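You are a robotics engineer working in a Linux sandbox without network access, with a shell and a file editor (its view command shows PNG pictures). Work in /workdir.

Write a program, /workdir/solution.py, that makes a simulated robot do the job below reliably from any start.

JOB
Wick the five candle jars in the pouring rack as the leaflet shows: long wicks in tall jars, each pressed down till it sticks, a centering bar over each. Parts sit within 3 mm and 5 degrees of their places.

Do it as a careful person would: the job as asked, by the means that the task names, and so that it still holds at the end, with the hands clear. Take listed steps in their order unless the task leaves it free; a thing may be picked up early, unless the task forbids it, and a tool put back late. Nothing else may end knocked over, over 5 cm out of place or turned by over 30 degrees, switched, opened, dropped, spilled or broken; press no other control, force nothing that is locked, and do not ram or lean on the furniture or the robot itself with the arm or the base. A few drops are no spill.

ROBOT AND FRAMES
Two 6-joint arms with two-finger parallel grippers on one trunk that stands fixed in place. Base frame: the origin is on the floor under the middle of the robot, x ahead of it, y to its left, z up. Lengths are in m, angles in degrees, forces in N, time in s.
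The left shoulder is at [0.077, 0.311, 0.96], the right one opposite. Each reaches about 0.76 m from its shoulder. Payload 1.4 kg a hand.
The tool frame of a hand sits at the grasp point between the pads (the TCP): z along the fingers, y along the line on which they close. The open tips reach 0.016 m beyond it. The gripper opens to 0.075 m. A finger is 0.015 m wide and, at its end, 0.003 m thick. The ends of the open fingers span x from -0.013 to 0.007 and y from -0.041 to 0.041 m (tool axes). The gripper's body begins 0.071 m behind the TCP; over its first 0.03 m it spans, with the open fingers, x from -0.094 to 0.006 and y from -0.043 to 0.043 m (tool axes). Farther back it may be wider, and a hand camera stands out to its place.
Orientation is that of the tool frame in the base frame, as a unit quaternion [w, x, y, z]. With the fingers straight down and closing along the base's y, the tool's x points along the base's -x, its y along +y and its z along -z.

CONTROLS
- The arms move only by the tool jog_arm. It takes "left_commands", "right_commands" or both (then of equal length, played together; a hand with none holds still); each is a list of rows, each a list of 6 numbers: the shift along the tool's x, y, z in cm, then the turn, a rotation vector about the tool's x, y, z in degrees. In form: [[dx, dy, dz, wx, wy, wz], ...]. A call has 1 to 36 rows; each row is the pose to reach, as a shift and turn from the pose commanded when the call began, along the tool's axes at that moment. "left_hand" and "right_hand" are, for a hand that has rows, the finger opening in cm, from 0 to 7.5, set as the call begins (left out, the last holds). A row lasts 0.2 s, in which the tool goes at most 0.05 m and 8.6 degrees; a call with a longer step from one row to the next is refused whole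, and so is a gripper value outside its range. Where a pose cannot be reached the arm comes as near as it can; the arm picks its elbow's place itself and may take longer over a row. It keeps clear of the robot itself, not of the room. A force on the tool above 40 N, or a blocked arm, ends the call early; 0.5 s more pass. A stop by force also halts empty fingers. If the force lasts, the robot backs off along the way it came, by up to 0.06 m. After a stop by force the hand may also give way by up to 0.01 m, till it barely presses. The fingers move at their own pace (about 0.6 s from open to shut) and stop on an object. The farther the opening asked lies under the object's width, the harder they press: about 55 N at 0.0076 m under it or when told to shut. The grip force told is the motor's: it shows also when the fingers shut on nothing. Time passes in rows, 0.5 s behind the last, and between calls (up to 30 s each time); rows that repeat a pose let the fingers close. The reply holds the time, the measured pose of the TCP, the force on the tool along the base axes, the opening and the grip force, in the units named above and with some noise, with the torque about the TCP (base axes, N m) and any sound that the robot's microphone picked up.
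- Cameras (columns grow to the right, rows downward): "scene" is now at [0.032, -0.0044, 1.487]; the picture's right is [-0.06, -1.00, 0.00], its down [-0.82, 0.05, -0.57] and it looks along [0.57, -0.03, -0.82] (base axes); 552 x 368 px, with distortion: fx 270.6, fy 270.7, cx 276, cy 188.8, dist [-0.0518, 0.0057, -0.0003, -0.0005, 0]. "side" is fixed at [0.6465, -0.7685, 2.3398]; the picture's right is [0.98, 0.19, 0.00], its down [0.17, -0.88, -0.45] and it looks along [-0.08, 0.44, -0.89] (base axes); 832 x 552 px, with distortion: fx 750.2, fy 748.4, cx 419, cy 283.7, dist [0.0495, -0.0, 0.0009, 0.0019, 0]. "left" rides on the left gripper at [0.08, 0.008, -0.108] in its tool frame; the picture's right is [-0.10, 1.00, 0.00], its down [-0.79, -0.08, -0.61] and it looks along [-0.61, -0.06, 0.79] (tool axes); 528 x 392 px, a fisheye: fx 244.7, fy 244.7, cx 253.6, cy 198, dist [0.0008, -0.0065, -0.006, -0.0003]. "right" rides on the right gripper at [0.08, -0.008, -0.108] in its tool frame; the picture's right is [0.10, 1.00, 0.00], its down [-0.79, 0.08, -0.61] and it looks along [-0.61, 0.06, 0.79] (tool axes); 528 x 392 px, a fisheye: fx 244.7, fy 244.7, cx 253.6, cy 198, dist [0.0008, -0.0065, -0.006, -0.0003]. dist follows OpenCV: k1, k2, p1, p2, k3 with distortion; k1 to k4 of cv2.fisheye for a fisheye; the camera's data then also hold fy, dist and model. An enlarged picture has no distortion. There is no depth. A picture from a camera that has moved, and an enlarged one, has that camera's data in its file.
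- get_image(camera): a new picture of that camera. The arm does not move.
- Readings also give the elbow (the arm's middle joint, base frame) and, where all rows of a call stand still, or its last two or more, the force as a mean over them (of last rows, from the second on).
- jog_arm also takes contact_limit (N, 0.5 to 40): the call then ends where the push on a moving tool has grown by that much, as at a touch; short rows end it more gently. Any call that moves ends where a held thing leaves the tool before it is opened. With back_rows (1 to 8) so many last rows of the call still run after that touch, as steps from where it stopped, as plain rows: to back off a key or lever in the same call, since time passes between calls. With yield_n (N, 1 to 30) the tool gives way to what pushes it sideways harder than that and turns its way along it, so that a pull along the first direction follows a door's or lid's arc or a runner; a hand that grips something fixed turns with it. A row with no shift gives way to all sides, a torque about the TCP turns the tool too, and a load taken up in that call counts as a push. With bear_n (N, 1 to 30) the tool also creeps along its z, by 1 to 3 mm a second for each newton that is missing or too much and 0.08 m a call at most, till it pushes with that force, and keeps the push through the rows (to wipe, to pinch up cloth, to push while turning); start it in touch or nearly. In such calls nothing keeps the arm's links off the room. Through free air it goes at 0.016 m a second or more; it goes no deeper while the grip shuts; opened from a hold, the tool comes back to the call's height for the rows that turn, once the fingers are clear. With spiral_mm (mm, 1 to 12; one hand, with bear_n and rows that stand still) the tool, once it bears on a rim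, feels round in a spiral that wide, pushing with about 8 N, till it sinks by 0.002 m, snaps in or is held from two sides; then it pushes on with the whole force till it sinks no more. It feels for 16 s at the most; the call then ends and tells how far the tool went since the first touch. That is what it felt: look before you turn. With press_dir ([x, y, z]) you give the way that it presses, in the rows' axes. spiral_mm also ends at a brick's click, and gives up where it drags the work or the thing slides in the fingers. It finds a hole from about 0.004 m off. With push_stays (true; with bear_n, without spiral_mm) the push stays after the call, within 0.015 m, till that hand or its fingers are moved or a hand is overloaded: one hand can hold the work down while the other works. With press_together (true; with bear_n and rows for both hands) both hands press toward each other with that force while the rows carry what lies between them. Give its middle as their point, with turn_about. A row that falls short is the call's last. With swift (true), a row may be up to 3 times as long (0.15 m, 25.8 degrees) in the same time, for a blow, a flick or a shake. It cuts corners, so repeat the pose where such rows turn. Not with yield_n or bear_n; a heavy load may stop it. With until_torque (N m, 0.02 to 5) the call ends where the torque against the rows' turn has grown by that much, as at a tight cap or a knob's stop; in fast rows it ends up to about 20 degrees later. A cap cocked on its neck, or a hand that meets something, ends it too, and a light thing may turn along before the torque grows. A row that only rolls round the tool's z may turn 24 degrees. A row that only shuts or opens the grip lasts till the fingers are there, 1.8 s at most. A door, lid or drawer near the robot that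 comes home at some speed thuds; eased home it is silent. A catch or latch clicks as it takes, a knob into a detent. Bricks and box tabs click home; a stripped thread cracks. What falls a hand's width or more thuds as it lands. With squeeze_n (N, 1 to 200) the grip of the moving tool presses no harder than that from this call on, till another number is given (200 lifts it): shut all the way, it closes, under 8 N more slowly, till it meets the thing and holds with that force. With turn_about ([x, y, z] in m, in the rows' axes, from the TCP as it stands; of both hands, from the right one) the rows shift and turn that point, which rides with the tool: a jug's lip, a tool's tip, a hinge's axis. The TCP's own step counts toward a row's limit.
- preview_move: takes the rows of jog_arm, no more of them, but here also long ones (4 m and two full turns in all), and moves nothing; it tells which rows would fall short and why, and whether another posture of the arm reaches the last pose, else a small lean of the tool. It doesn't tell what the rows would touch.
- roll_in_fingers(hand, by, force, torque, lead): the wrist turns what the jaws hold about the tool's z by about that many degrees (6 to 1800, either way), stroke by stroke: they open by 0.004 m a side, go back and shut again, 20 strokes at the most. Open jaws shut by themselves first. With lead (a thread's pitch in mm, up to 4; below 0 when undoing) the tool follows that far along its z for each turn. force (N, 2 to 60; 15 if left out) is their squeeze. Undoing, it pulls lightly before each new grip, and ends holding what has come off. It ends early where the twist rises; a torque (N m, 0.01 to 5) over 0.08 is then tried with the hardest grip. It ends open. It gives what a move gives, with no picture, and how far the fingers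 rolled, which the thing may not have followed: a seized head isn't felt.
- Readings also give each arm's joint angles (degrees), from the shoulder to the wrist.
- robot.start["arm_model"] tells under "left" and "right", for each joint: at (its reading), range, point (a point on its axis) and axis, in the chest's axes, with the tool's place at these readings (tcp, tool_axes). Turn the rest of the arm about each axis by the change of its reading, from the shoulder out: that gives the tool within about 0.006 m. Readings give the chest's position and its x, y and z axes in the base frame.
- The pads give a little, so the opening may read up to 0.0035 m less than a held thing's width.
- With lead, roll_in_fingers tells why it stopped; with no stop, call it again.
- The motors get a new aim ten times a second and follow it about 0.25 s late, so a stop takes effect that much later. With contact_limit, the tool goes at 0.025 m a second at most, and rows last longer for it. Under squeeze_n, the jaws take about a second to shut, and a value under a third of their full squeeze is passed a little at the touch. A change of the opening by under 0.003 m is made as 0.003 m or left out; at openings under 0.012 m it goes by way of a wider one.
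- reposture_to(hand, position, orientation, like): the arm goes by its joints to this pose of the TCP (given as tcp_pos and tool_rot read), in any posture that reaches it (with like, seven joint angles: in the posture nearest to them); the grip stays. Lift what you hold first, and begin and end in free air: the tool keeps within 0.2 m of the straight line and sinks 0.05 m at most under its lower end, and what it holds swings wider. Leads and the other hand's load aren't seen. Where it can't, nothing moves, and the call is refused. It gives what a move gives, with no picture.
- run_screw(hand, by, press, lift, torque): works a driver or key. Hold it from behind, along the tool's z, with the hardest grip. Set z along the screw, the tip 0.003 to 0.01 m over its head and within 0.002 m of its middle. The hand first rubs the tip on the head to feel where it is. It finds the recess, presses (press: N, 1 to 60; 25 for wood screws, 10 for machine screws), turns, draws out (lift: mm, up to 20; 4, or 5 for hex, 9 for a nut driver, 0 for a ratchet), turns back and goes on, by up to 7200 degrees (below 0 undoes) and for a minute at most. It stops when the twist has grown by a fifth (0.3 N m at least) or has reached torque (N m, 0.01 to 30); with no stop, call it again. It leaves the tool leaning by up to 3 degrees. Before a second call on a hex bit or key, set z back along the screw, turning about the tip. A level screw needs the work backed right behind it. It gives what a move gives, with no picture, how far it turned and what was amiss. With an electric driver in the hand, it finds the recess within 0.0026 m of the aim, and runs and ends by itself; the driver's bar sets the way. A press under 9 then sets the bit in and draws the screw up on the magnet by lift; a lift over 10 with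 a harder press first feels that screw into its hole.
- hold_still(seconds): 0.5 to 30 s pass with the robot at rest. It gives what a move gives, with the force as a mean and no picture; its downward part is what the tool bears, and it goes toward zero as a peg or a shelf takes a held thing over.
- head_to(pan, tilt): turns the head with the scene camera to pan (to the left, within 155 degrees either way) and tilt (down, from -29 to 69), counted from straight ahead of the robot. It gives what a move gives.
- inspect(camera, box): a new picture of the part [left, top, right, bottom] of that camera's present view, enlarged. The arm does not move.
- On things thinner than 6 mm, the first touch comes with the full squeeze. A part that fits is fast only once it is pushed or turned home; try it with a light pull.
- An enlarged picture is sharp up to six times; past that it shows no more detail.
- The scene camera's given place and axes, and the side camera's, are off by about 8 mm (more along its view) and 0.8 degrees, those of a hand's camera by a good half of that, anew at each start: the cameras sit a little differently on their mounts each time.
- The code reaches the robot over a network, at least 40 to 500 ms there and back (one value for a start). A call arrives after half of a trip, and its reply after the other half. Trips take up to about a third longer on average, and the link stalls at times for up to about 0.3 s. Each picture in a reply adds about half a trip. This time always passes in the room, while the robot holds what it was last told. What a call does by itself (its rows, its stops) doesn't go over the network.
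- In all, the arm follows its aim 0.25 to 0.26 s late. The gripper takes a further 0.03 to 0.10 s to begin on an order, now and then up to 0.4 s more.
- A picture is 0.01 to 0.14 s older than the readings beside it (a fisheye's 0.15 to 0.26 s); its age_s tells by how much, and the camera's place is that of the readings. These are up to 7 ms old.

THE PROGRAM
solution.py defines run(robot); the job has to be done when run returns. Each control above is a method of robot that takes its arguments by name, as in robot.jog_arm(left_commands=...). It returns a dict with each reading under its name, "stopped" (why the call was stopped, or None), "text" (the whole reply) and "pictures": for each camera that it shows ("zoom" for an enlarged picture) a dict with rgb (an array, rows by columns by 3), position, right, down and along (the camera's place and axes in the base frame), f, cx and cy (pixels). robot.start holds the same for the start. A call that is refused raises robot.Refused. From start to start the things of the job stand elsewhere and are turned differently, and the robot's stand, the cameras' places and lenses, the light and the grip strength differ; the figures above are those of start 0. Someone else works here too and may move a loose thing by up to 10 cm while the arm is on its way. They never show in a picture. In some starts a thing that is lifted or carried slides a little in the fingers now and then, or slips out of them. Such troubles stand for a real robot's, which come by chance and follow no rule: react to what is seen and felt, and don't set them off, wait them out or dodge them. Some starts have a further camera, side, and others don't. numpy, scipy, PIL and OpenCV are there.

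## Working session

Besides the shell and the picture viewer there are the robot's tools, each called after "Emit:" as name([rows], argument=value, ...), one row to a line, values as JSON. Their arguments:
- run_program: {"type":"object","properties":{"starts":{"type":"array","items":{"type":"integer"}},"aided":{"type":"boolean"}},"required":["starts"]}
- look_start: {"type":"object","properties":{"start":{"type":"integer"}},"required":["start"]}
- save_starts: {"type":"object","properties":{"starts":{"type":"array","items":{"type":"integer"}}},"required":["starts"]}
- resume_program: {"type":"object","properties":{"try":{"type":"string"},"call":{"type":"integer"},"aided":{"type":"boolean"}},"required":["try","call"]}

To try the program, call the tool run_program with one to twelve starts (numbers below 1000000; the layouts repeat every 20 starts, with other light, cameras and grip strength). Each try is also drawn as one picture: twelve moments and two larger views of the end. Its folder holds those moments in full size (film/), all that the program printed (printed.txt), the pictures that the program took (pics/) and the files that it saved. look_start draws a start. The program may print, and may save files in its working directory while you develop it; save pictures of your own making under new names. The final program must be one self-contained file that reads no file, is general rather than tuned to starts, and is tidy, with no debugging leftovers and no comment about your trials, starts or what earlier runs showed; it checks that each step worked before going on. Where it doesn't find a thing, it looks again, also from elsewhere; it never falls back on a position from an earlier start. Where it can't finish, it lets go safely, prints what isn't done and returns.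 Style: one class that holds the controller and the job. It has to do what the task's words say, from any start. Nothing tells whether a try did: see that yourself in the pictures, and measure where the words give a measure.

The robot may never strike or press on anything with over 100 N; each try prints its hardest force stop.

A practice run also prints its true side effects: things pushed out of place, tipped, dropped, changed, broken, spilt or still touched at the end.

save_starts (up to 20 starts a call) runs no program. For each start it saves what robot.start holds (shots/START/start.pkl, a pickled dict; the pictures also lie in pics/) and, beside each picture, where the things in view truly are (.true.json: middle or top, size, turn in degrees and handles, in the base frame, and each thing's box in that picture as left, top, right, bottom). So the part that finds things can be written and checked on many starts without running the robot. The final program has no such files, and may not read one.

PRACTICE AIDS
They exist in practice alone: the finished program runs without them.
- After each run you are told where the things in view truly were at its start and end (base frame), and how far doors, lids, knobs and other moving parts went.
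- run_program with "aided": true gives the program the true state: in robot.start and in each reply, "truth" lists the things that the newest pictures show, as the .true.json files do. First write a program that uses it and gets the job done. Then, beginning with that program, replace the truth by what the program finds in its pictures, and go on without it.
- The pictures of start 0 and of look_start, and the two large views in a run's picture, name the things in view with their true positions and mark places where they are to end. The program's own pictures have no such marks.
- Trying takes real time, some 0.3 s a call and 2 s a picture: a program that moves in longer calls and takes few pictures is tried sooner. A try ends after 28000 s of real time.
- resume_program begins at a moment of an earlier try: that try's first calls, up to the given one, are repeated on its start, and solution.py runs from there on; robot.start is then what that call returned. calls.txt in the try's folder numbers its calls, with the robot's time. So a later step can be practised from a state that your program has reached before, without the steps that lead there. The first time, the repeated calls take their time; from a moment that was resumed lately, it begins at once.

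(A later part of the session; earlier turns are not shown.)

```bash
cd /workdir && cat src/f_find.py src/g_plan.py
```

```text
    # ------------------------------------------------------------ finding

    def look_over(self, hand, middle, half, distances):
        """A picture of a patch of the bench, from a side from which it wasn't seen before."""
        arm = self.arms[hand]
        patch = middle + np.array(list(itertools.product(*[np.linspace(-h, h, 5) for h in half], (0, 0.07))))
        tools = self.vantages(hand, middle + UP * 0.02, distances, (0, 10, 20, 30), height=0.15)
        if not len(tools):
            return None
        cameras, tips = tools @ arm.mount, project(arm.lens, arm.mount, np.zeros(3))
        pixels = np.array([project(arm.lens, camera, patch) for camera in cameras])
        shown = (np.abs(pixels - [arm.lens["cx"], arm.lens["cy"]]) < LENS_FIELD).all(2) & (pixels[..., 1] < tips[1])
        sights = middle - cameras[:, :3, 3]
        distance, sights, novelty = np.linalg.norm(sights, axis=1), unit(sights), 0.7
        for spot, sight in self.looked_at:
            if np.linalg.norm(spot - middle) < 0.06:
                novelty = np.minimum(novelty, np.linalg.norm(sights - sight, axis=1))
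        joints = self.joints_for(hand, np.r_[tools, self.where(hand)[None]])[0]
        scores = (4 * shown.mean(1) + 3 * novelty - 2 * distance - np.abs(np.arccos(-sights[:, 2]) - 28 * DEG)
                  - 0.1 * np.abs(joints[:-1] - joints[-1]).max(1))
        best = self.travel_to_best(hand, tools, scores)
        if best is None:
            return None
        self.looked_at.append((middle, sights[best]))
        self.set_opening(hand, 0.075)
        return self.look(hand, patch)

    def hands_for(self, point):
        """Both hands, the nearer one first."""
        return HANDS if point[1] > 0 else HANDS[::-1]

    def scan(self, view, camera, part, pose, shifts, shrink):
        """How well a part's outline and colour fit as it is shifted over the bench, and its share in view."""
        seen = self.seen_edges(view, camera, part, pose, None)
        if len(seen.points) < 15:
            return np.zeros(len(shifts)), 0
        every, count = 1 + len(seen.points) // (60 if part.grips else 150), len(part.swatch)
        points = np.vstack([carry(pose, part.swatch), seen.points[::every]])
        moves = self.pixel_slopes(view, camera, pose, points)[:, :, :2].astype(np.float32)
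        pixels = project(view.picture, camera, points)[:, None].astype(np.float32) + shifts @ moves.swapaxes(1, 2)
        colour = 0.3 + 0.7 * (off_colour(view, part, pixels[:count]) == 0).mean(0)
        return colour * outline_scores(view, pixels[count:], seen.normals[::every], shrink), seen.share

    def likely_poses(self, view, part, poses, shifts, shrink, count, allowed=lambda spots: 1):
        """The best-fitting of the given poses, each shifted over the bench; none close to a better one."""
        camera, found, chosen = self.camera(view.hand)[0], [], []
        for pose in poses:
            scores, share = self.scan(view, camera, part, pose, shifts, shrink)
            middles = carry(pose, UP * part.height / 2) + np.pad(shifts, ((0, 0), (0, 1)))
            scores *= min(1, share + 0.3) * allowed(middles)
            for _ in range(3):
                best = scores.argmax()
                found.append((scores[best], middles[best], shifted(pose, [*shifts[best], 0])))
                scores[np.abs(shifts - shifts[best]).max(1) < 0.02] = 0
        for score, middle, pose in sorted(found, key=lambda option: -option[0]):
            if score > 0.12 and all(np.linalg.norm(middle - other) > 0.015 for other, _ in chosen):
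                chosen.append((middle, pose))
                if len(chosen) == count:
                    break
        return [pose for _, pose in chosen]

    def spot_rack(self, hand, middle):
        """Look for the rack round a point of the bench and enter it. Tells whether it was found."""
        view = self.look_over(hand, middle, (0.16, 0.32), (0.42, 0.46, 0.5))
        if view is None:
            return False
        rack, camera = self.rack or new_part("rack"), self.camera(hand)[0]
        poses = [level_frame(middle + [*shift, height], yaw * DEG) for shift in square_grid(0.12, 0.12)
                 for height in (-0.02, 0, 0.02) for yaw in range(0, 180, 3)]
        spread = np.diag(np.repeat([0.012, 2.5 * DEG], 3) ** 2)

        def best_fit(guesses):
            fits = [self.match(view, camera, rack, pose, spread, self.screens(but=rack)) for pose in guesses]
            return max(filter(None, fits), key=lambda fit: fit.quality * min(1, fit.share + 0.3), default=None)

        fit = best_fit(self.likely_poses(view, rack, poses, square_grid(0.06, 0.005), 4, 5))
        if fit is not None:     # the rings all look alike: try it shifted by whole rings as well
            fit = best_fit(fit.pose @ frame(ring_seat(index)) for index in range(5))
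        if fit is None or fit.quality < FAIR_FIT - 0.03 * sum(map(bool, self.stations)):
            return False
        if self.rack is not None and fit.pose[:3, 0] @ self.where(rack)[:3, 0] < 0:
            fit.pose = fit.pose @ level_frame((0, 0, 0), np.pi)
        self.add_part(rack, level_frame([*fit.pose[:2, 3], BOARD], yaw_of(fit.pose)),
                      [0.05, 0.05, 0.2 * MM, 0.1 * DEG, 0.1 * DEG, 0.2])
        self.absorb(hand, rack, fit)
        self.rack = rack
        return True

    def find_rack(self):
        """Look for the rack where it was last, or else straight ahead, and to both sides of that."""
        middle = np.array([0.52, 0, BOARD]) if self.rack is None else self.where(self.rack)[:3, 3]
        tries = itertools.product((0, -0.1, 0.1), HANDS[::-1])
        if not any(self.spot_rack(hand, middle + [-0.4 * abs(aside), aside, 0]) for aside, hand in tries):
            raise RuntimeError("the rack was not found")

    def study_rack(self, hand, count):
        """Look at the rack from widely differing postures, to learn the arm's errors."""
        arm, visited, missed = self.arms[hand], [], 0
        for number in range(count):
            seats = sorted(carry(self.where(self.rack), [ring_seat(index) for index in range(5)]),
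                           key=lambda seat: np.linalg.norm(seat - arm.points[0]))
            tools = self.vantages(hand, seats[1 + number % 2], (0.3, 0.36), (-10, 5, 20, 35), height=0.17)
            joints = self.joints_for(hand, tools)[0] * [2, 1, 1, 1.5, 2, 0.6]
            if visited:
                scores = np.min([np.linalg.norm(joints - old, axis=1) for old in visited], axis=0)
            else:
                scores = -np.abs(joints[:, 4:]).sum(1) - tools[:, 2, 2]
            best = self.travel_to_best(hand, tools, scores)
            if best is not None:
                visited.append(joints[best])
                missed = 0 if self.observe(hand, [self.rack])[0] else missed + 1
                if missed > 1:
                    self.find_rack()

    def find_board(self):
        """Find the board under the rack, from its edges in the pictures of both hands."""
        board, views = self.board or new_part("board"), []
        middle = np.array([*self.where(self.rack)[:2, 3], BOARD]) - [0.06, 0, 0]
        for hand, side in (("left", 1), ("right", -1)):
            view = self.look_over(hand, middle + [0, side * 0.24, 0], (0.22, 0.22), (0.42, 0.46, 0.5))
            if view is not None:
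                views.append((view, self.camera(hand)[0]))
        shifts, best = square_grid(0.02, 0.002), (0.35, None)
        for shift, yaw in itertools.product(square_grid(0.12, 0.04), np.arange(-3, 3.1, 0.5) * DEG):
            pose = level_frame(middle + [*shift, 0], yaw)
            scores = sum(np.multiply(*self.scan(view, camera, board, pose, shifts, 2)) for view, camera in views)
            best = max(best, (np.max(scores), shifted(pose, [*shifts[np.argmax(scores)], 0])),
                       key=lambda option: option[0])
        if best[1] is None:
            return False
        self.add_part(board, best[1], [2 * MM, 2 * MM, 0.1 * MM, 0.05 * DEG, 0.05 * DEG, 0.5 * DEG])
        self.board = board
        return True

    def edge_gap(self, points):
        """How far points lie inside the board's edge (below 0: outside)."""
        return (BOARD_HALF - np.abs(carry(inverse(self.where(self.board)), points)[..., :2])).min(-1)

    def claim_edges(self, view, parts):
        """Mark the edges of known parts in a view, so that they don't count for another part."""
        camera = self.camera(view.hand)[0]
        for part in parts:
            seen = self.seen_edges(view, camera, part, self.where(part), self.screens(but=part))
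            along = seen.normals[:, ::-1] * [1, -1] * view.picture["f"] / 100
            ends = np.stack([seen.pixels - along, seen.pixels + along], axis=1)
            cv2.polylines(view.free, list(np.round(ends).astype(np.int32)), False, 0, 3)
        view.maps = {}

    def fit_guess(self, view, model, pose, propped):
        """Fit a part near a guessed pose. Unless `propped`, it lies flat or on the board's edge."""
        camera, middle = self.camera(view.hand)[0], carry(pose, UP * model.height / 2)
        gap, sight = self.edge_gap(middle), unit(middle - camera[:3, 3])
        askew, flat = 8 * DEG < tilt_of(pose) < 60 * DEG, abs(gap) > 0.04 and not propped
        if flat and askew:
            return None
        foot = TABLE if gap < -0.01 or (askew and gap < 0.04) else BOARD - 0.004 * (gap < 0.01)
        pose = shifted(pose, sight / sight[2] * (foot + 0.012 * propped - carry(pose, model.skin)[:, 2].min()))
        spread = np.diag([2.5 * MM, 2.5 * MM, 1.2 * MM, 0.7 * DEG, 0.7 * DEG, 4 * DEG] if flat else
                         [4 * MM] * 3 + [6 * DEG] * 3) ** 2
        spread[:3, :3] += propped * np.outer(sight, sight) * 0.02 ** 2
        return self.match(view, camera, model, pose, spread, self.screens())

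    def guesses(self, view, model, middle, effort):
        """Fits of a model in a view of the bench round `middle`.

        From an effort of 1 on it may have fallen over, from 2 on it may lie on other things.
        """
        margin = (0.0 if model.kind == "wick" else 0.1) + 0.06 * effort
        back = self.where(self.board)[0, 3] + BOARD_HALF[0] + (0.0 if model.kind == "wick" else 0.06)

        def allowed(spots):
            return (self.edge_gap(spots) > -margin) & (spots[:, 0] < back + 0.02 * effort)

        fits = []
        for roll, yaws in attitudes(model.kind, effort > 0):
            poses = [resting(model, turn(UP * yaw * DEG) @ turn([roll * DEG, 0, 0]), middle + [*shift, 0])
                     for yaw in yaws for shift in square_grid(0.11, 0.11)]
            shrink = {"jar": 3, "bar": 2, "wick": 2 if roll else 1}[model.kind]
            shifts = square_grid(0.055, (1 + shrink) * 0.6 * MM)
            fits += [self.fit_guess(view, model, pose, effort > 1)
                     for pose in self.likely_poses(view, model, poses, shifts, shrink, 4 if roll else 7, allowed)]
        return list(filter(None, fits))

    def find_parts(self, view, models, middle, effort):
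        """Enter the new parts that a view shows, each after a closer look."""
        hand, camera = view.hand, self.camera(view.hand)[0]
        self.claim_edges(view, self.parts)
        fits = sum((self.guesses(view, model, middle, effort) for model in models), [])
        for _ in range(12):
            fits = sorted((fit for fit in fits if merit(view, fit) > 0.42), key=lambda fit: -merit(view, fit))
            if not fits:
                break
            sights = unit(np.array([carry(fit.pose, fit.part.swatch).mean(0) for fit in fits]) - camera[:3, 3])
            same = np.linalg.norm(sights - sights[0], axis=1) < 3 * DEG
            rivals = [(fit, model) for fit in list(itertools.compress(fits, same))[:6]
                      for model in (self.models["wick"] if fit.part.kind == "wick" else [fit.part])]
            fits = list(itertools.compress(fits, ~same))
            close = self.look(hand, np.vstack([carry(fit.pose, model.skin) for fit, model in rivals]))
            self.claim_edges(close, self.parts)
            rivals = [self.refine(close, self.camera(hand)[0], model, fit.pose, fit.expected, fit.spread, 7,
                                  self.screens()) for fit, model in rivals]
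            best = max((fit for fit in rivals if fit and merit(close, fit) > 0.45),
                       key=lambda fit: evidence(close, fit), default=None)
            if best is not None and merit(close, best) > 0.52:
                self.claim_edges(view, [self.enter(hand, best, merit(close, best))])

    def enter(self, hand, fit, belief):
        """Enter a newly found part."""
        part = copy.copy(fit.part)
        part.belief = belief
        self.add_part(part, fit.pose, 2 * np.sqrt(np.diag(fit.spread)))
        self.absorb(hand, part, fit)
        self.rest_on_bench(part)
        if part.round:          # its spin is free: set it so that its y axis is level
            level = inverse(part.pose)[:2, 2]
            part.pose = part.pose @ level_frame((0, 0, 0), np.arctan2(level[1], level[0]))
        return part

    def lose(self, part):
        """Forget a part that is not where it was, and note where to look for it."""
        self.leads.append(np.array([*self.where(part)[:2, 3], BOARD]))
        self.parts = [known for known in self.parts if known is not part]

    def loose_parts(self):
        return [part for part in self.parts if part.kind in KINDS and part.parent is None]

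    def lacking(self):
        """The models of which fewer parts are known than the job takes."""
        short_of = self.wanted - Counter(part.name for part in self.parts)
        return [model for kind in KINDS for model in self.models[kind] if short_of[model.name]]

    def tiles(self):
        """The middles of patches that cover the board and its surroundings, right side first."""
        spots = [(-1, -3), (1, -3), (1, -1), (-1, -1), (-1, 1), (1, 1), (1, 3), (-1, 3)]
        return list(carry(self.where(self.board), [(0.115 * x, 0.11 * y, 0) for x, y in spots]))

    def search_patch(self, middle, models, effort):
        """Check on the known parts in a patch of the bench, and enter new ones."""
        views = (self.look_over(hand, middle, (0.15, 0.15), (0.36, 0.42)) for hand in self.hands_for(middle))
        view = next(filter(None, views), None)
        if view is None:
            return
        self.track(view, self.rack)
        for part in self.loose_parts():
            found = self.track(view, part)
            if found is False and self.observe(view.hand, [part], wide=True)[0] is False:
                self.lose(part)
            elif found and effort and part.kind == "wick" and any(model.kind == "wick" for model in models):
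                self.check_length(view.hand, part)
        self.find_parts(view, models, middle, effort)

    def search(self):
        """Look for what is missing: round its last place first, then everywhere, from ever new sides."""
        for effort in (1, 1, 2):
            places = self.leads[-3:] + sorted(self.tiles(), key=lambda tile: min(
                (np.linalg.norm(tile - lead) for lead in self.leads), default=0))
            for middle in places:
                if self.lacking():
                    self.search_patch(middle, self.lacking(), effort)
        for model in self.lacking():
            print(f"a {model.name} was not found")
        self.wanted &= Counter(part.name for part in self.parts)
        self.leads = []

    def confirm(self, parts, times):
        """Look at some parts from new sides; tell for each whether it is there.

        It goes on till each has been found that many times, four looks at the most.
        """
        middle, votes = self.where(parts[-1])[:3, 3], np.zeros(len(parts))
        for hand in self.hands_for(middle) * 2:
            view = self.look_over(hand, middle, (0.045, 0.045), (0.3, 0.36))
            if view is not None:
                votes += [{True: 1, None: 0, False: -0.6}[self.track(view, part, wide=True)] for part in parts]
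            if votes.min() >= times:
                break
        return votes > 0

    def survey(self):
        """Find the rack, learn the arms' errors on it, and find the board and the parts."""
        for hand in HANDS:
            if not self.calibrate_camera(hand):
                self.park(hand)
                self.calibrate_camera(hand)
        self.park("left")
        self.find_rack()
        for hand in HANDS[::-1]:
            self.study_rack(hand, 6)
        if not any(self.find_board() for _ in range(3)):
            raise RuntimeError("the board was not found")
        for middle in self.tiles():
            self.search_patch(middle, sum(self.models.values(), []), 0)

    # ------------------------------------------------------------ planning

    def rate_holds(self, hand, part, pose, tools, opening, rise, obstacles):
        """For each grip: the cost of holding the part with it at `pose`, and the tool's pose."""
        options = (pose @ symmetries(part))[None] @ tools[:, None]
        flat = options.reshape(-1, 4, 4)
        cost = np.full(len(flat), np.inf)
        index = np.nonzero(flat[:, 2, 2] < -np.cos(75 * DEG))[0]
        room = np.minimum(self.joints_for(hand, flat[index])[1],
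                          self.joints_for(hand, shifted(flat[index], UP * rise))[1])
        index, room = index[room > 2 * DEG], room[room > 2 * DEG]
        corners = hand_corners(opening)
        above, around = self.room_gaps(carry(flat[index], corners), pose[0, 3])
        tips = corners[:, 2] > 0
        gap = np.minimum(above[:, ~tips].min(1), around.min(1))
        fine = (above[:, tips].min(1) > 1.2 * MM) & (gap > 3 * MM)
        index, room = index[fine], room[fine]
        gap = np.minimum(gap[fine], hand_gaps(flat[index], opening, obstacles, 0.016))
        lean = np.arccos(-flat[index, 2, 2].clip(-1, 1))
        cost[index] = np.where(gap > 2.5 * MM, 0, np.inf) + (
            2 * np.maximum(1 - room / (12 * DEG), 0) ** 2 + 5 * np.maximum(1 - gap / 0.016, 0) ** 3
            + (lean / (50 * DEG)) ** 2)
        for side, tool in self.mishaps:
            change = np.abs(flat - tool)[:, :3]
            cost += 1.5 * (side == hand) * (change[..., :3].max((1, 2)) < 0.4) * (change[..., 3].max(1) < 0.03)
        cost = cost.reshape(options.shape[:2])
        best = cost.argmin(1)
        return cost.min(1), options[np.arange(len(best)), best]

    def holds(self, part, pose, rise):
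        """For each hand and kind of grip, the costs and tool poses of `rate_holds`."""
        obstacles = self.obstacles(but=[part])
        return {(hand, number): self.rate_holds(hand, part, pose, way.tools, way.width + OPEN_BY,
                                                rise, obstacles)
                for hand in HANDS for number, way in enumerate(part.grips)}

    @staticmethod
    def best_move(part, first, second):
        """The cheapest way to take a part with one of the first holds to one of the second."""
        (hand, number), total = min(((key, first[key][0] + second[key][0] + part.grips[key[1]].cost)
                                     for key in first), key=lambda option: option[1].min())
        best = total.argmin()
        return SimpleNamespace(part=part, cost=total[best], hand=hand, width=part.grips[number].width,
                               tool=first[hand, number][1][best], stop=None)

    def free_spots(self, part, count):
        """Places on the board with room to put a part down, the handiest first."""
        grid = np.array(list(itertools.product(np.linspace(-1, 1, 12), np.linspace(-1, 1, 30), [0])))
        spots = carry(self.where(self.board), grid * (np.r_[BOARD_HALF, 0] - 0.04))
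        others = self.obstacles(but=[part, self.board])
        room = cKDTree(others[:, :2]).query(spots[:, :2])[0] - np.abs(part.skin[:, :2]).max()
        reach = np.max([np.linalg.norm((spots - arm.points[0])[:, :2], axis=1)
                        for arm in self.arms.values()], axis=0)
        score = np.minimum(room, 0.045) - 0.25 * np.maximum(reach - 0.45, 0)
        chosen = []
        for spot in spots[np.argsort(-score)][room[np.argsort(-score)] > 0.012]:
            if len(chosen) < count and all(np.linalg.norm(spot - other) > 0.045 for other in chosen):
                chosen.append(spot)
        return chosen

    def laid_down(self, part, attitude):
        """Poses in which a part could be put down on the board, turned as `attitude`."""
        upright = attitude[2, 2] > 0.999
        yaws = [0] if upright and part.round else np.arange(0, 180 if upright else 360, 22.5) * DEG
        return [resting(part, turn(UP * yaw) @ attitude, spot) for spot in self.free_spots(part, 5) for yaw in yaws]

    def plan_stop(self, part, there=None):
        """The cheapest move of a part to a free place on the board, on its way to one of the holds `there`.

        It is put down upright, or on its side if it lies upside down.
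        """
        here, moves = self.holds(part, self.where(part), PICK_RISE), []
        for stop in self.laid_down(part, turn([np.pi / 2 * (tilt_of(self.where(part)) > 135 * DEG), 0, 0])):
            halfway = self.holds(part, stop, PICK_RISE)
            move = self.best_move(part, here, halfway)
            move.cost += STOP_COST + (min(self.best_move(part, halfway, there).cost, 12) if there else 0)
            move.stop = stop
            moves.append(move)
        return min(moves, key=lambda move: move.cost)

    def plan_move(self, kind, station):
        """The next move that brings a part to a station: straight there, or to the board first.

        If there is none, the move takes the nearest other part out of the way.
        """
        goal, rise = self.place_of(kind, station), self.way_in(kind, station) + 0.02
        parts = self.spares(kind, station)
        parts = [part for part in parts if self.has_entered(part, station)] or parts
        ends = [self.holds(part, goal, rise) for part in parts]
        moves = [self.best_move(part, self.holds(part, self.where(part), PICK_RISE), there)
                 for part, there in zip(parts, ends)]

        def doubt(move):
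            return move.cost + 20 * max(0.62 - move.part.belief, 0)

        reachable = any(np.isfinite(cost).any() for cost, _ in ends[0].values())
        for part, there in zip(parts, ends):
            if reachable and min(move.cost for move in moves) > STOP_COST + 1 + 2 * (len(moves) > len(parts)):
                moves.append(self.plan_stop(part, there))
        best = min(moves, key=doubt)
        if np.isfinite(best.cost):
            return best
        place = (self.where(best.part) if reachable else goal)[:3, 3]
        for part in sorted(self.loose_parts(), key=lambda part: np.linalg.norm(self.where(part)[:3, 3] - place))[:3]:
            if part is not best.part and np.isfinite((move := self.plan_stop(part)).cost):
                return move
        raise RuntimeError(f"no hand can bring a {best.part.name} to its place")

    def spares(self, kind, station):
        """The loose parts that would do for a station."""
        return [part for part in self.loose_parts() if part.name == name_of(kind, LEAFLET_ORDER[station])]

    @staticmethod
    def seat(kind, station):
        """Where a part of this kind belongs, in the frame of the rack."""
        height = {"jar": 0, "wick": RECESS_FLOOR, "bar": JAR_HEIGHT[LEAFLET_ORDER[station]] - BAR_UNDERSIDE}
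        return level_frame(ring_seat(station) + UP * (RACK_PLATE + height[kind]), np.pi / 2)

    @staticmethod
    def way_in(kind, station):
        """How far a part goes down from where it first meets its seat."""
        size = LEAFLET_ORDER[station]
        return {"jar": RING_TOP - RACK_PLATE, "wick": JAR_HEIGHT[size] - RECESS_FLOOR,
                "bar": WICK_HEIGHT[size] + RECESS_FLOOR - JAR_HEIGHT[size]}[kind]

    def place_of(self, kind, station, rise=0.0):
        """The world pose of a part that is `rise` above its seat, going by what carries it."""
        pose, placed = shifted(self.where(self.rack) @ self.seat(kind, station), UP * rise), self.stations[station]
        if kind == "wick":
            pose[:2, 3] = self.where(placed["jar"])[:2, 3]
        if kind == "bar":
            wick = self.where(placed["wick"])
            along = min(pose[2, 3] + BAR_UNDERSIDE - wick[2, 3], placed["wick"].height)
            pose[:2, 3] = carry(wick, UP * along)[:2]
        return pose

    def seat_error(self, part, station):
        """How far a part is shifted, and turned, from its place at a station."""
        seat = self.where(self.rack) @ self.seat(part.kind, station)
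        return extent(twist_between(seat @ nearest_spin(part, inverse(seat) @ self.where(part)), self.where(part)))

    def has_entered(self, part, station):
        """Whether a part is so near its place at a station that it needn't be lifted again."""
        return all(self.seat_error(part, station) < (6 * MM, 25 * DEG if part.kind == "bar" else 6 * DEG))
```

```bash
cd /workdir && cat src/h_handle.py src/i_job.py
```

```text
    # ------------------------------------------------------------ handling

    def pick(self, move):
        """Grip a part as planned. Returns False if it is not quite as the plan took it to be."""
        hand, part, arm = move.hand, move.part, self.arms[move.hand]
        planned, name = self.where(part), part.name
        hold, up = inverse(planned) @ move.tool, way_out(move.tool)
        self.attempt = (hand, move.tool)
        self.set_opening(hand, move.width + OPEN_BY)
        self.travel(hand, shifted(move.tool, up * PICK_RISE))
        for rise, within in ((PICK_RISE / 2, 1.5 * MM), (0, 1.2 * MM), (0, 0.8 * MM)):
            first = rise > 0
            view = self.check_length(hand, part) if first and part.kind == "wick" else self.look(hand, self.outline_of(part))
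            found = self.track(view, part, wide=True)
            if found is False:
                self.lose(part)
                raise RuntimeError(f"the {part.name} is not where it was")
            if found is None and first:
                raise RuntimeError(f"the {part.name} can't be seen from the {hand} hand")
            if part.name != name or any(extent(twist_between(planned, self.where(part))) > (8 * MM, 5 * DEG)):
                self.back_off(hand)
                return False
            self.align(hand, shifted(self.where(part) @ hold, up * rise), within, 3 * MM if first else 1.5 * within)
        self.set_opening(hand, 0, squeeze_n=40)
        if not max(move.width - 4 * MM, 0.6 * MM) < arm.opening < move.width + 2 * MM:
            self.set_opening(hand, move.width + OPEN_BY)
            raise RuntimeError(f"the fingers missed the {part.name}")
        self.attach(part, hand)
        self.loosen(part, np.repeat([0.7 * MM, 1.5 * DEG], 3))
        arm.holding, arm.held_width = part, arm.opening
        return True

    def lift(self, hand):
        """Raise the held part clear of what stands close by, and see how it sits in the hand."""
        arm = self.arms[hand]
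        skin, others = self.outline_of(arm.holding), self.obstacles()
        near = cKDTree(skin[:, :2]).query(others[:, :2])[0] < 0.02
        rise = max(0.025, others[near, 2].max(initial=0) - skin[:, 2].min() + 0.015)
        arm.trim[2] = 0
        self.steer(hand, self.within_reach(hand, shifted(self.where(hand)[None], UP * rise))[0], pace=0.008)
        self.observe(hand, [arm.holding], wide=True)

    def release(self, hand):
        """Take the load off the hand, open it and draw it away."""
        arm = self.arms[hand]
        part, tool = arm.holding, self.where(hand)
        self.attach(part, None)
        self.loosen(part, np.repeat([0.7 * MM, 1.0 * DEG], 3))
        arm.holding = None
        self.steer(hand, tool, push=0.4)
        self.set_opening(hand, arm.held_width + OPEN_BY + MM)
        self.back_off(hand)

    def tool_for(self, hand, pose, rise):
        """The best tool pose in which a hand can bring what it holds to `pose`, and its cost."""
        arm = self.arms[hand]
        cost, tools = self.rate_holds(hand, arm.holding, pose, inverse(arm.holding.pose)[None],
                                      arm.held_width + OPEN_BY, rise, self.obstacles())
        return cost[0], tools[0]

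    def new_task(self, hand, seat, supports=()):
        """The task of lowering the held part onto `supports`; `seat` gives its pose at a height above them."""
        part = self.arms[hand].holding
        task = SimpleNamespace(hand=hand, part=part, seat=seat, supports=list(supports), eyes=[hand],
                               spin=nearest_spin(part, inverse(seat(0)) @ self.where(part)))
        task.rise = self.risen(task)
        return task

    def aim(self, task, rise):
        return task.seat(rise) @ task.spin @ inverse(task.part.pose)

    def risen(self, task):
        return self.where(task.part)[2, 3] - task.seat(0)[2, 3]

    def watch(self, task):
        """Look at the part and at what is to carry it, with each camera that sees them."""
        things = task.supports + [task.part]
        points = np.vstack([carry(task.seat(0), RING_ZONE) if thing is self.rack else self.outline_of(thing)
                            for thing in things])
        found = [self.observe(eye, things, points, wide=True) for eye in task.eyes]
        for thing, results in zip(things, zip(*found)):
            if False in results and True not in results:
                if thing is task.part and thing.parent is None:
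                    self.lose(thing)
                raise RuntimeError(f"the {thing.name} is not as it should be")

    def bring(self, task, rise):
        """Carry the held part to `rise` above its seat; again, if it has slid in the fingers."""
        hand = task.hand
        for _ in range(3):
            cost, tool = self.tool_for(hand, task.seat(0), rise)
            if not np.isfinite(cost):
                break
            self.attempt = (hand, tool)
            task.spin, task.rise = inverse(task.seat(0)) @ tool @ task.part.pose, rise
            self.travel(hand, self.aim(task, rise))
            self.watch(task)
            if all(extent(twist_between(self.where(hand), self.aim(task, rise))) < (0.012, 5 * DEG)):
                return
        raise RuntimeError(f"the {task.part.name} can't be put down as it is held")

    def sink(self, task, target, step, within):
        """Lower the held part till it is `target` above its seat. Returns False if it is stopped before.

        The soft arm moves evenly only one way, so it is never raised here, only steered sideways.
        """
        moved_at, last = task.rise, self.risen(task)
        while (risen := self.risen(task)) > target + 0.7 * MM:
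            if risen < last - 0.7 * MM:
                moved_at, last = task.rise, risen
            if task.rise < min(moved_at - 0.008, risen - 0.007):
                return False
            task.rise -= np.clip(risen - target, MM, step)
            for _ in range(3):
                self.steer(task.hand, self.aim(task, task.rise), pace=0.005, rest=1)
                miss = twist_between(self.where(task.part), task.seat(task.rise) @ task.spin)
                self.trim_by(task.hand, miss, [0.45, 0.45, 0, 0.3, 0.3, 0.3])
                if np.linalg.norm(miss[:2]) < within:
                    break
        return True

    def touch_down(self, task):
        """Lower the held part till it rests."""
        self.sink(task, -0.015, 0.004, 4 * MM)

    def put_down(self, hand, pose):
        """Put the held part on the board."""
        task = self.new_task(hand, lambda rise: shifted(pose, UP * rise))
        self.bring(task, 0.02)
        self.touch_down(task)
        self.release(hand)
        self.watch(task)
        self.rest_on_bench(task.part)

    def post_watch(self, task, height):
        """Have the free hand look from the side at the part as it comes `height` above its seat."""
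        hand, middle = OTHER[task.hand], task.seat(height)[:3, 3]
        radius = JAR_RADIUS + 0.002 if task.part.kind == "jar" else 0.004
        points = np.vstack([circle_edge(radius, z, 8, middle=middle)[:, :3] for z in (0.002, 0.008, 0.014)])
        tools = self.vantages(hand, points.mean(0), (0.27, 0.33, 0.4), (20, 35, 50, 60))
        if len(tools):
            busy = [self.aim(task, rise) for rise in (0, max(height + 0.02, PICK_RISE))]
            tools = tools[self.gap_to_other_arm(hand, tools, busy) > 0.035]
        if len(tools):
            hidden, eyes = self.screens(), (tools @ self.arms[hand].mount)[:, :3, 3]
            aside = unit(np.cross(UP, middle - self.camera(task.hand)[0][:3, 3]))
            scores = (np.abs(unit(middle - eyes) @ aside) - 1.5 * np.linalg.norm(middle - eyes, axis=1)
                      - 2 * np.array([hidden(eye, points).mean() for eye in eyes]))
            for tool in tools[np.argsort(-scores)[:8]]:
                legs = self.plan_path(hand, tool)
                if legs and self.gap_to_other_arm(hand, sum(legs, [])[::3]).min() > 0.02:
                    self.run_legs(hand, legs)
                    self.set_opening(hand, 0.075)
                    task.eyes.insert(0, hand)
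                    self.watch(task)
                    return

    def bear_down(self, task, forces):
        """Press the held part down with each of the forces in turn, till it snaps in; then let up."""
        hand, arm, tool = task.hand, self.arms[task.hand], self.aim(task, 0)
        way = [nudged(self.command_for(hand, tool, 0.5), arm.trim)]
        self.follow(hand, between(arm.command, way[0], 0.007, 2 * DEG))
        task.rise = 0
        for force in forces:
            rows = between(way[-1], nudged(self.command_for(hand, tool, force), arm.trim), 0.007, 2 * DEG)
            way += rows
            if self.jog(hand, rows + rows[-1:] * 2):
                self.check_grip(hand)
                return
            if "snap" in self.reply["text"] or self.risen(task) < -0.02:
                break
        self.follow(hand, way[::-2] + way[:1])

    def sticks(self, task, station):
        """Pull lightly at the held wick, and tell whether its jar comes along."""
        hand, arm, jar, tool = task.hand, self.arms[task.hand], self.stations[station]["jar"], self.aim(task, 0)
        for pull in np.arange(0.4, 40, 0.4):
            self.steer(hand, tool, -pull, rest=1)
            if self.risen(task) > 4 * MM:
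                break
        if pull > 6:            # after a stop by force, the arm's command was not where it was taken to be
            arm.command = self.command_for(hand, self.where(hand), -jar.weight - 0.5)
        self.loosen(jar, [0.7 * MM, 0.7 * MM, 4 * MM, DEG, DEG, 0])
        self.watch(task)
        task.rise = self.risen(task)
        stuck = self.where(jar)[2, 3] - self.place_of("jar", station)[2, 3] > task.rise / 2
        self.touch_down(task)
        self.loosen(jar, [0.7 * MM, 0.7 * MM, 10 * MM, DEG, DEG, 0])
        self.register(jar, station)
        return stuck

    def insert(self, hand, station):
        """Put the held part in its place at a station."""
        part, placed = self.arms[hand].holding, self.stations[station]
        kind, depth = part.kind, self.way_in(part.kind, station)
        mouth = JAR_FLOOR - RECESS_FLOOR if kind == "wick" else depth      # where the way gets narrow
        task = self.new_task(hand, lambda rise: self.place_of(kind, station, rise), placed.values() or [self.rack])
        if not self.has_entered(part, station):
            self.lift(hand)
            self.doubted = station
            self.bring(task, depth + 0.018)
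        self.post_watch(task, depth)
        for attempt in range(4):
            if self.sink(task, mouth + 0.007, 0.01, 1.5 * MM):
                self.watch(task)
                if self.sink(task, mouth - 0.005, 1.5 * MM, 0.6 * MM):
                    self.touch_down(task)
            if kind == "bar" and self.risen(task) < depth / 2:
                mouth = BAR_UNDERSIDE       # it is on the wick: only its feet can still catch
            if kind == "wick" and self.risen(task) < 6 * MM:
                self.bear_down(task, PRESS_FORCES)
                if self.sticks(task, station):
                    break
            elif kind != "wick":
                if 1.2 * MM < self.risen(task) and mouth < 0.015:
                    self.bear_down(task, [2.5 + 1.5 * attempt])
                if self.risen(task) < 2 * MM:
                    break
            task.rise = max(mouth, self.risen(task)) + 0.018
            self.steer(hand, self.aim(task, task.rise), pace=0.006)
        else:
            raise RuntimeError(f"the {part.name} doesn't go into its place")
        self.release(hand)
        self.loosen(self.rack, [0.3 * MM, 0.3 * MM, 0, 0, 0, 0.1 * DEG])
        self.watch(task)
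        if not self.sits_well(part, station):
            raise RuntimeError(f"the {part.name} doesn't sit well")
        self.register(part, station)
        self.doubted = None

    def sits_well(self, part, station):
        return all(self.seat_error(part, station) < (2.5 * MM, 3.5 * DEG))

    def register(self, part, station):
        """Note that a part is in its place, where it can hardly move any more."""
        placed = self.stations[station]
        support, seat = self.rack, self.seat(part.kind, station)
        if part.kind == "wick":
            support, seat = placed["jar"], frame(UP * RECESS_FLOOR)
        aside, tilt, part.play = {"jar": (0.35 * MM, 0.15 * DEG, (MM, 1.5 * DEG)),
                                  "wick": (0.35 * MM, 0.7 * DEG, (0.3 * MM, 0.7 * DEG)),
                                  "bar": (1.5 * MM, 0.7 * DEG, NUDGE)}[part.kind]
        self.attach(part, support)
        self.constrain(part, support, seat @ nearest_spin(part, inverse(seat) @ part.pose),
                       [aside, aside, 0.3 * MM, tilt, tilt, 10])
        placed[part.kind] = part

    # ------------------------------------------------------------ the job

    def fill(self, kind, station):
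        """Bring a part to its place at a station, by way of the board where it needs another grip."""
        for _ in range(6):
            if not self.spares(kind, station):
                return
            move = self.plan_move(kind, station)
            if self.pick(move):
                if move.stop is None:
                    self.insert(move.hand, station)
                    print(f"the {move.part.name} is in place at ring {station + 1}")
                    return
                self.lift(move.hand)
                self.put_down(move.hand, move.stop)
        raise RuntimeError(f"no {kind} got to ring {station + 1}")

    def empty_hand(self, hand):
        """Leave a held part in the seat that it has entered, or else put it on the board."""
        part = self.arms[hand].holding
        if not any(self.has_entered(part, station) for station in range(5)):
            self.lift(hand)
            for attitude in (np.eye(3), self.where(part)[:3, :3]):
                cost, pose = min(((self.tool_for(hand, pose, 0.02)[0], pose) for pose in self.laid_down(part, attitude)),
                                 key=lambda option: option[0])
                if np.isfinite(cost) and self.failures["put down"] < 3:
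                    self.failures["put down"] += 1
                    self.put_down(hand, pose)
                    self.failures["put down"] = 0
                    return
            pose = resting(part, self.where(part)[:3, :3], np.array([*self.where(part)[:2, 3], BOARD]))
            self.touch_down(self.new_task(hand, lambda rise: shifted(pose, UP * rise)))
        self.failures["put down"] = 0
        self.release(hand)

    def trace_fall(self):
        """See whether a part that slipped over its station has dropped into it; else it is lost."""
        part, self.fallen = self.fallen, None
        for station, placed in enumerate(self.stations):
            if len(placed) == KINDS.index(part.kind):
                seat, pose = self.place_of(part.kind, station), self.where(part)
                if np.linalg.norm((seat - pose)[:2, 3]) < 0.025:
                    self.add_part(part, seat @ level_frame((0, 0, 0), yaw_of(inverse(seat) @ pose)),
                                  [4 * MM, 4 * MM, 3 * MM, 7 * DEG, 7 * DEG, 7 * DEG])
                    if self.confirm([part], 2)[0]:
                        return
        self.lose(part)

    def check_station(self, station):
        """Look whether all at a station is still in its place; what isn't has to be done again."""
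        placed = self.stations[station]
        things = [self.rack, *placed.values()]
        found = self.confirm(things, 1)
        if not found[0]:
            self.find_rack()
            found = self.confirm(things, 1)
        fine = True
        for part, there in zip(things[1:], found[1:]):
            covered = part.kind != "bar" and "bar" in placed and found[-1]
            fine = fine and (there or covered) and self.sits_well(part, station)
            if not fine:
                print(f"the {part.name} at ring {station + 1} is out of place")
                self.attach(placed.pop(part.kind), None)
                part.play = NUDGE
                if not there:
                    self.lose(part)
        return fine

    def put_right(self):
        """After a mishap: empty the hands, and find out where everything is."""
        for hand in HANDS:
            if self.arms[hand].holding is not None:
                self.empty_hand(hand)
        if self.attempt is not None:
            hand, self.attempt = self.attempt[0], None
            self.back_off(hand)
        if self.fallen is not None:
            self.trace_fall()
        if self.doubted is not None:
            self.check_station(self.doubted)
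            self.doubted = None
        self.search()

    def next_step(self):
        """The kind and station of the next part to place, or None."""
        for (number, kind), station in itertools.product(enumerate(KINDS), STATION_ORDER):
            if (len(self.stations[station]) == number and self.failures[kind, station] < PATIENCE
                    and self.spares(kind, station)):
                return kind, station
        return None

    def work(self):
        """Take step after step, till all is in place and checked or nothing more can be done."""
        surveyed = False
        while self.failures[None] < 2 * PATIENCE:
            step = None
            try:
                if not surveyed:
                    self.survey()
                    surveyed = True
                self.put_right()
                step = self.next_step()
                if step is not None:
                    self.fill(*step)
                    self.attempt = None
                elif all([self.check_station(station) for station in range(5)]):
                    return
                else:
                    self.failures[None] += 2
            except (RuntimeError, ValueError, self.robot.Refused) as error:
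                self.note_failure(step, error, 1 if surveyed else 5)

    def note_failure(self, step, error, weight):
        print(error)
        self.failures[step] += weight
        if self.attempt is not None:
            self.mishaps.append(self.attempt)

    def finish(self):
        """Let go, clear the hands, and tell what isn't done."""
        for hand, _ in itertools.product(HANDS, range(4)):
            try:
                if self.arms[hand].holding is not None:
                    self.empty_hand(hand)
                self.park(hand)
            except (RuntimeError, ValueError, self.robot.Refused) as error:
                print(error)
        undone = [f"{kind} at ring {station + 1}" for kind in KINDS
                  for station, placed in enumerate(self.stations) if kind not in placed]
        print("Not done: " + ", ".join(undone) if undone else "All five jars are wicked and have their bars.")


def run(robot):
    wicker = CandleWicker(robot)
    wicker.work()
    wicker.finish()
```

```bash
cd /workdir && cat dev/vw.py dev/cmp.py dev/h5.py dev/h4.py dev/base.py; ls runs; ls runs/012_start0; cat dev/edit.py
```

```text
import sys;sys.path[:0]=['dev','.']
from t1 import *
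def load(run,n):
    d=pickle.load(open(f'runs/{run}/views/{n:04d}.pkl','rb'));d['pic']['rgb']=cv2.imdecode(d['pic']['rgb'],1);return d
if __name__=='__main__':
    run=sys.argv[1];ims=[];raw='raw' in sys.argv
    for n in [int(a) for a in sys.argv[2:] if a!='raw']:
        d=load(run,n);im=overlay(SimpleNamespace(picture=d['pic']),[] if raw else [f for _,_,f in d['fits']],1.5)
        cv2.putText(im,f"{n} {d['hand']}",(5,25),0,.9,(255,255,0),2);ims.append(im)
    c=min(len(ims),3);k=600 if len(ims)>2 else 790;sheet(ims,'v/a.png',c,k,k)
import copy
_cache={}
def blank(run):
    if run not in _cache:_cache[run]=CandleWicker(SimpleNamespace(start=pickle.load(open(f'runs/{run}/start.pkl','rb'))))
    w=copy.copy(_cache[run]);w.parts=[];w.arms={h:copy.copy(a) for h,a in w.arms.items()};w.stations=[{} for _ in range(5)];w.looked_at=[];return w
def rebuild(run,n):
    d=load(run,n)
    w=blank(run);sn=d['snap'];w.state=sn['state'];w.covariance=sn['cov'].astype(float)
    for k,sz,pose,par,sts,*x in sn['parts']:
        if (k,sz) not in _cache:_cache[k,sz]=new_part(k,sz)
        p=copy.copy(_cache[k,sz]);p.pose,p.parent,p.states=pose,par,sts;p.lost=False;p.play=NUDGE;w.parts.append(p)
        if x:p.lost,p.play=x
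        if k in('rack','board'):setattr(w,k,p)
    for p in w.parts:
        if isinstance(p.parent,int):p.parent=w.parts[p.parent]
    for h in HANDS:w.arms[h].reading,w.arms[h].opening=sn['arms'][h]
    return w,w.new_view(d['hand'],d['pic']),d
import sys,pickle,json,glob;sys.path[:0]=['dev','.']
from main import *
np.set_printoptions(precision=1,suppress=True,linewidth=200)
def truth(s):
    T={}
    for f in glob.glob(f'shots/{s%20}/pics/*.true.json'):
        for t in json.load(open(f))['things']:T[(t['name'],tuple(t['centre']))]=t
    return list(T.values())
if __name__=='__main__':
  for run in sys.argv[1:]:
    s=int(run.split('start')[1]);d,_,n=pickle.load(open(f'runs/{run}/ck_survey.pkl','rb'));w=CandleWicker.__new__(CandleWicker);w.__dict__.update(d)
    T=truth(s);used=set();print('==',run,len(w.parts));errs=[]
    for p in w.parts:
        P=w.where(p);c=carry(P,UP*p.height/2)
        if p.kind=='board':
            wk=[t['centre'] for t in T if 'wick' in t['name']];print('  board',(c[:2]-[wk[0][0]+.083,np.mean([x[1] for x in wk])-.04])*1000,round(yaw_of(P)/DEG,1));continue
        i=np.argmin([np.linalg.norm(c-t['centre']) for t in T]);t=T[i];e=(c-t['centre'])*1000
        ok=p.kind in t['name'] and (p.size is None or (p.size=='short')==('short' in t['name'])) and np.linalg.norm(e)<20 and i not in used
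        if ok:used.add(i);errs.append(e)
        if not ok or abs(tilt_of(P)/DEG-t['tilt'])>2 or p.lost or getattr(p,'belief',1)<.7 or np.linalg.norm(e-errs[0])>5:print('  ','ok ' if ok else 'BAD',p.name,c*1000,'err',e,'tilt',round(tilt_of(P)/DEG),t['tilt'],t['name'],'lost' if p.lost else '',round(getattr(p,'belief',0),2))
    if errs:print('   mean err',np.mean(errs,0),'sd',np.std(errs,0))
    for i,t in enumerate(T):
        if i not in used:print('   MISSED',t['name'],t['centre'],t['tilt'])
def run(robot):
    s=CandleWicker(Proxy(robot));first=True
    for hand,P in(('left',(.21,.30,.785)),('left',(.21,.19,.785)),('left',(.24,.05,.80)),('right',(.24,.05,.80)),('right',(.22,-.27,.76)),('left',(.30,-.1,.82)),('left',(.3,.1,.95))):
        log('==',hand,P)
        for hd in range(-135,181,45):
            for lean in(-40,-20,0,20,40,60):
                T=tool_frame(P,hd*DEG,lean*DEG);J,room=s.joints_for(hand,T[None])
                if room[0]<0:continue
                row=(twist_between(np.eye(4),inverse(s.arms[hand].command)@T)/np.repeat([.01,DEG],3)).tolist()
                r=robot.preview_move(**{hand+'_commands':[row]})
                if first:log({k:v for k,v in r.items() if k!='pictures'});first=False
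                log(hd,lean,f'room {room[0]/DEG:.0f}',f1(J[0]/DEG),r['text'].replace('\n',' | ')[:330])
def run(robot):
    s=CandleWicker(Proxy(robot));pickle.dump(robot.start,open('start.pkl','wb'))
    try:s.survey()
    except Exception: log(traceback.format_exc())
    _flush();arms_report(s)
    for p in s.parts:log(p.name,pstr(s.where(p)))
    checkpoint(s,'survey')
import pickle, time, os
np.set_printoptions(precision=4,suppress=True,linewidth=200)
def pose(r,side):
    T=np.eye(4);w,x,y,z=r[side+'_tool_rot'];T[:3,:3]=Rot.from_quat([x,y,z,w]).as_matrix();T[:3,3]=r[side+'_tcp_pos'];return T
class B:
    def __init__(s,robot):
        s.r=robot;s.last=robot.start;s.cmd={h:pose(s.last,h) for h in('left','right')};s.log=[]
    def rows(s,h,T,step=0.03,ang=6,hold=0):
        D=np.linalg.inv(s.cmd[h])@T;v=Rot.from_matrix(D[:3,:3]).as_rotvec(degrees=True)
        n=int(max(1,np.ceil(np.linalg.norm(D[:3,3])/step),np.ceil(np.linalg.norm(v)/ang)))
        R=[list(np.r_[D[:3,3]*100,v]*i/n) for i in range(1,n+1)]
        return R+[R[-1]]*hold
    def move(s,h,T,grip=None,step=0.03,ang=6,hold=0,**k):
        a={h+'_commands':s.rows(h,T,step,ang,hold)}
        if grip is not None:a[h+'_hand']=grip
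        s.last=s.r.jog_arm(**a,**k);s.cmd[h]=T.copy()
        if s.last['stopped']:print('stopped',s.last['stopped'])
        for l in s.last['text'].split('\n'):
            if 'reach' in l: print(l)
        return s.last
    def err(s,h,T):
        P=pose(s.last,h);return np.r_[(P[:3,3]-T[:3,3])*1000,Rot.from_matrix(P[:3,:3]@T[:3,:3].T).as_rotvec(degrees=True)]
    def shot(s,h,box=None,tag=''):
        r=s.r.get_image(camera=h) if box is None else s.r.inspect(camera=h,box=list(box))
        p=r['pictures'][h if box is None else 'zoom']
        s.log.append(dict(tag=tag,h=h,box=box,pic=p,read={k:v for k,v in s.last.items() if k not in('pictures',)},truth=r.get('truth'),cmd=s.cmd.get(h)))
        return p
    def save(s): pickle.dump(s.log,open('log.pkl','wb'))
import sys,builtins
_out=open('out.txt','w')
def print(*a,**k): builtins.print(*a,**k,file=_out,flush=True)
def project(p,X):
    X=np.atleast_2d(X)-p['position'];x,y,z=X@p['right'],X@p['down'],X@p['along']
    if p.get('model')=='fisheye':
        r=np.hypot(x,y);th=np.arctan2(r,z);k=p['dist'];d=th*(1+k[0]*th**2+k[1]*th**4+k[2]*th**6+k[3]*th**8)/np.maximum(r,1e-9)
        return np.c_[p['cx']+p['f']*x*d,p['cy']+p['f']*y*d]
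    return np.c_[p['cx']+p['f']*x/z,p['cy']+p['f']*y/z]
def boxat(p,X,half):
    u=project(p,X)[0];return [int(u[0]-half),int(u[1]-half),int(u[0]+half),int(u[1]+half)]
002_start0
003_start0
004_start0
005_start1
005_start14
005_start9
006_start11
007_start11
007_start13
008_start11
008_start13
009_start11
009_start13
010_start0
010_start11
010_start13
011_start0
011_start11
012_start0
012_start10
012_start16
012_start17
012_start4
012_start7
013_start12
calls.txt
ck_survey.pkl
film
film.png
out.txt
pics
printed.txt
solution.py
start.pkl
views
def sub(p,a,b,n=1):
    p='/workdir/src/'+p;s=open(p).read();assert s.count(a)==n,(p,a,s.count(a));open(p,'w').write(s.replace(a,b))
def span(p,a,b,new):
    p='/workdir/src/'+p;s=open(p).read();assert s.count(a)==1,(p,a,s.count(a));i=s.index(a);j=s.index(b,i+1) if b else len(s);open(p,'w').write(s[:i]+new+s[j:])
```

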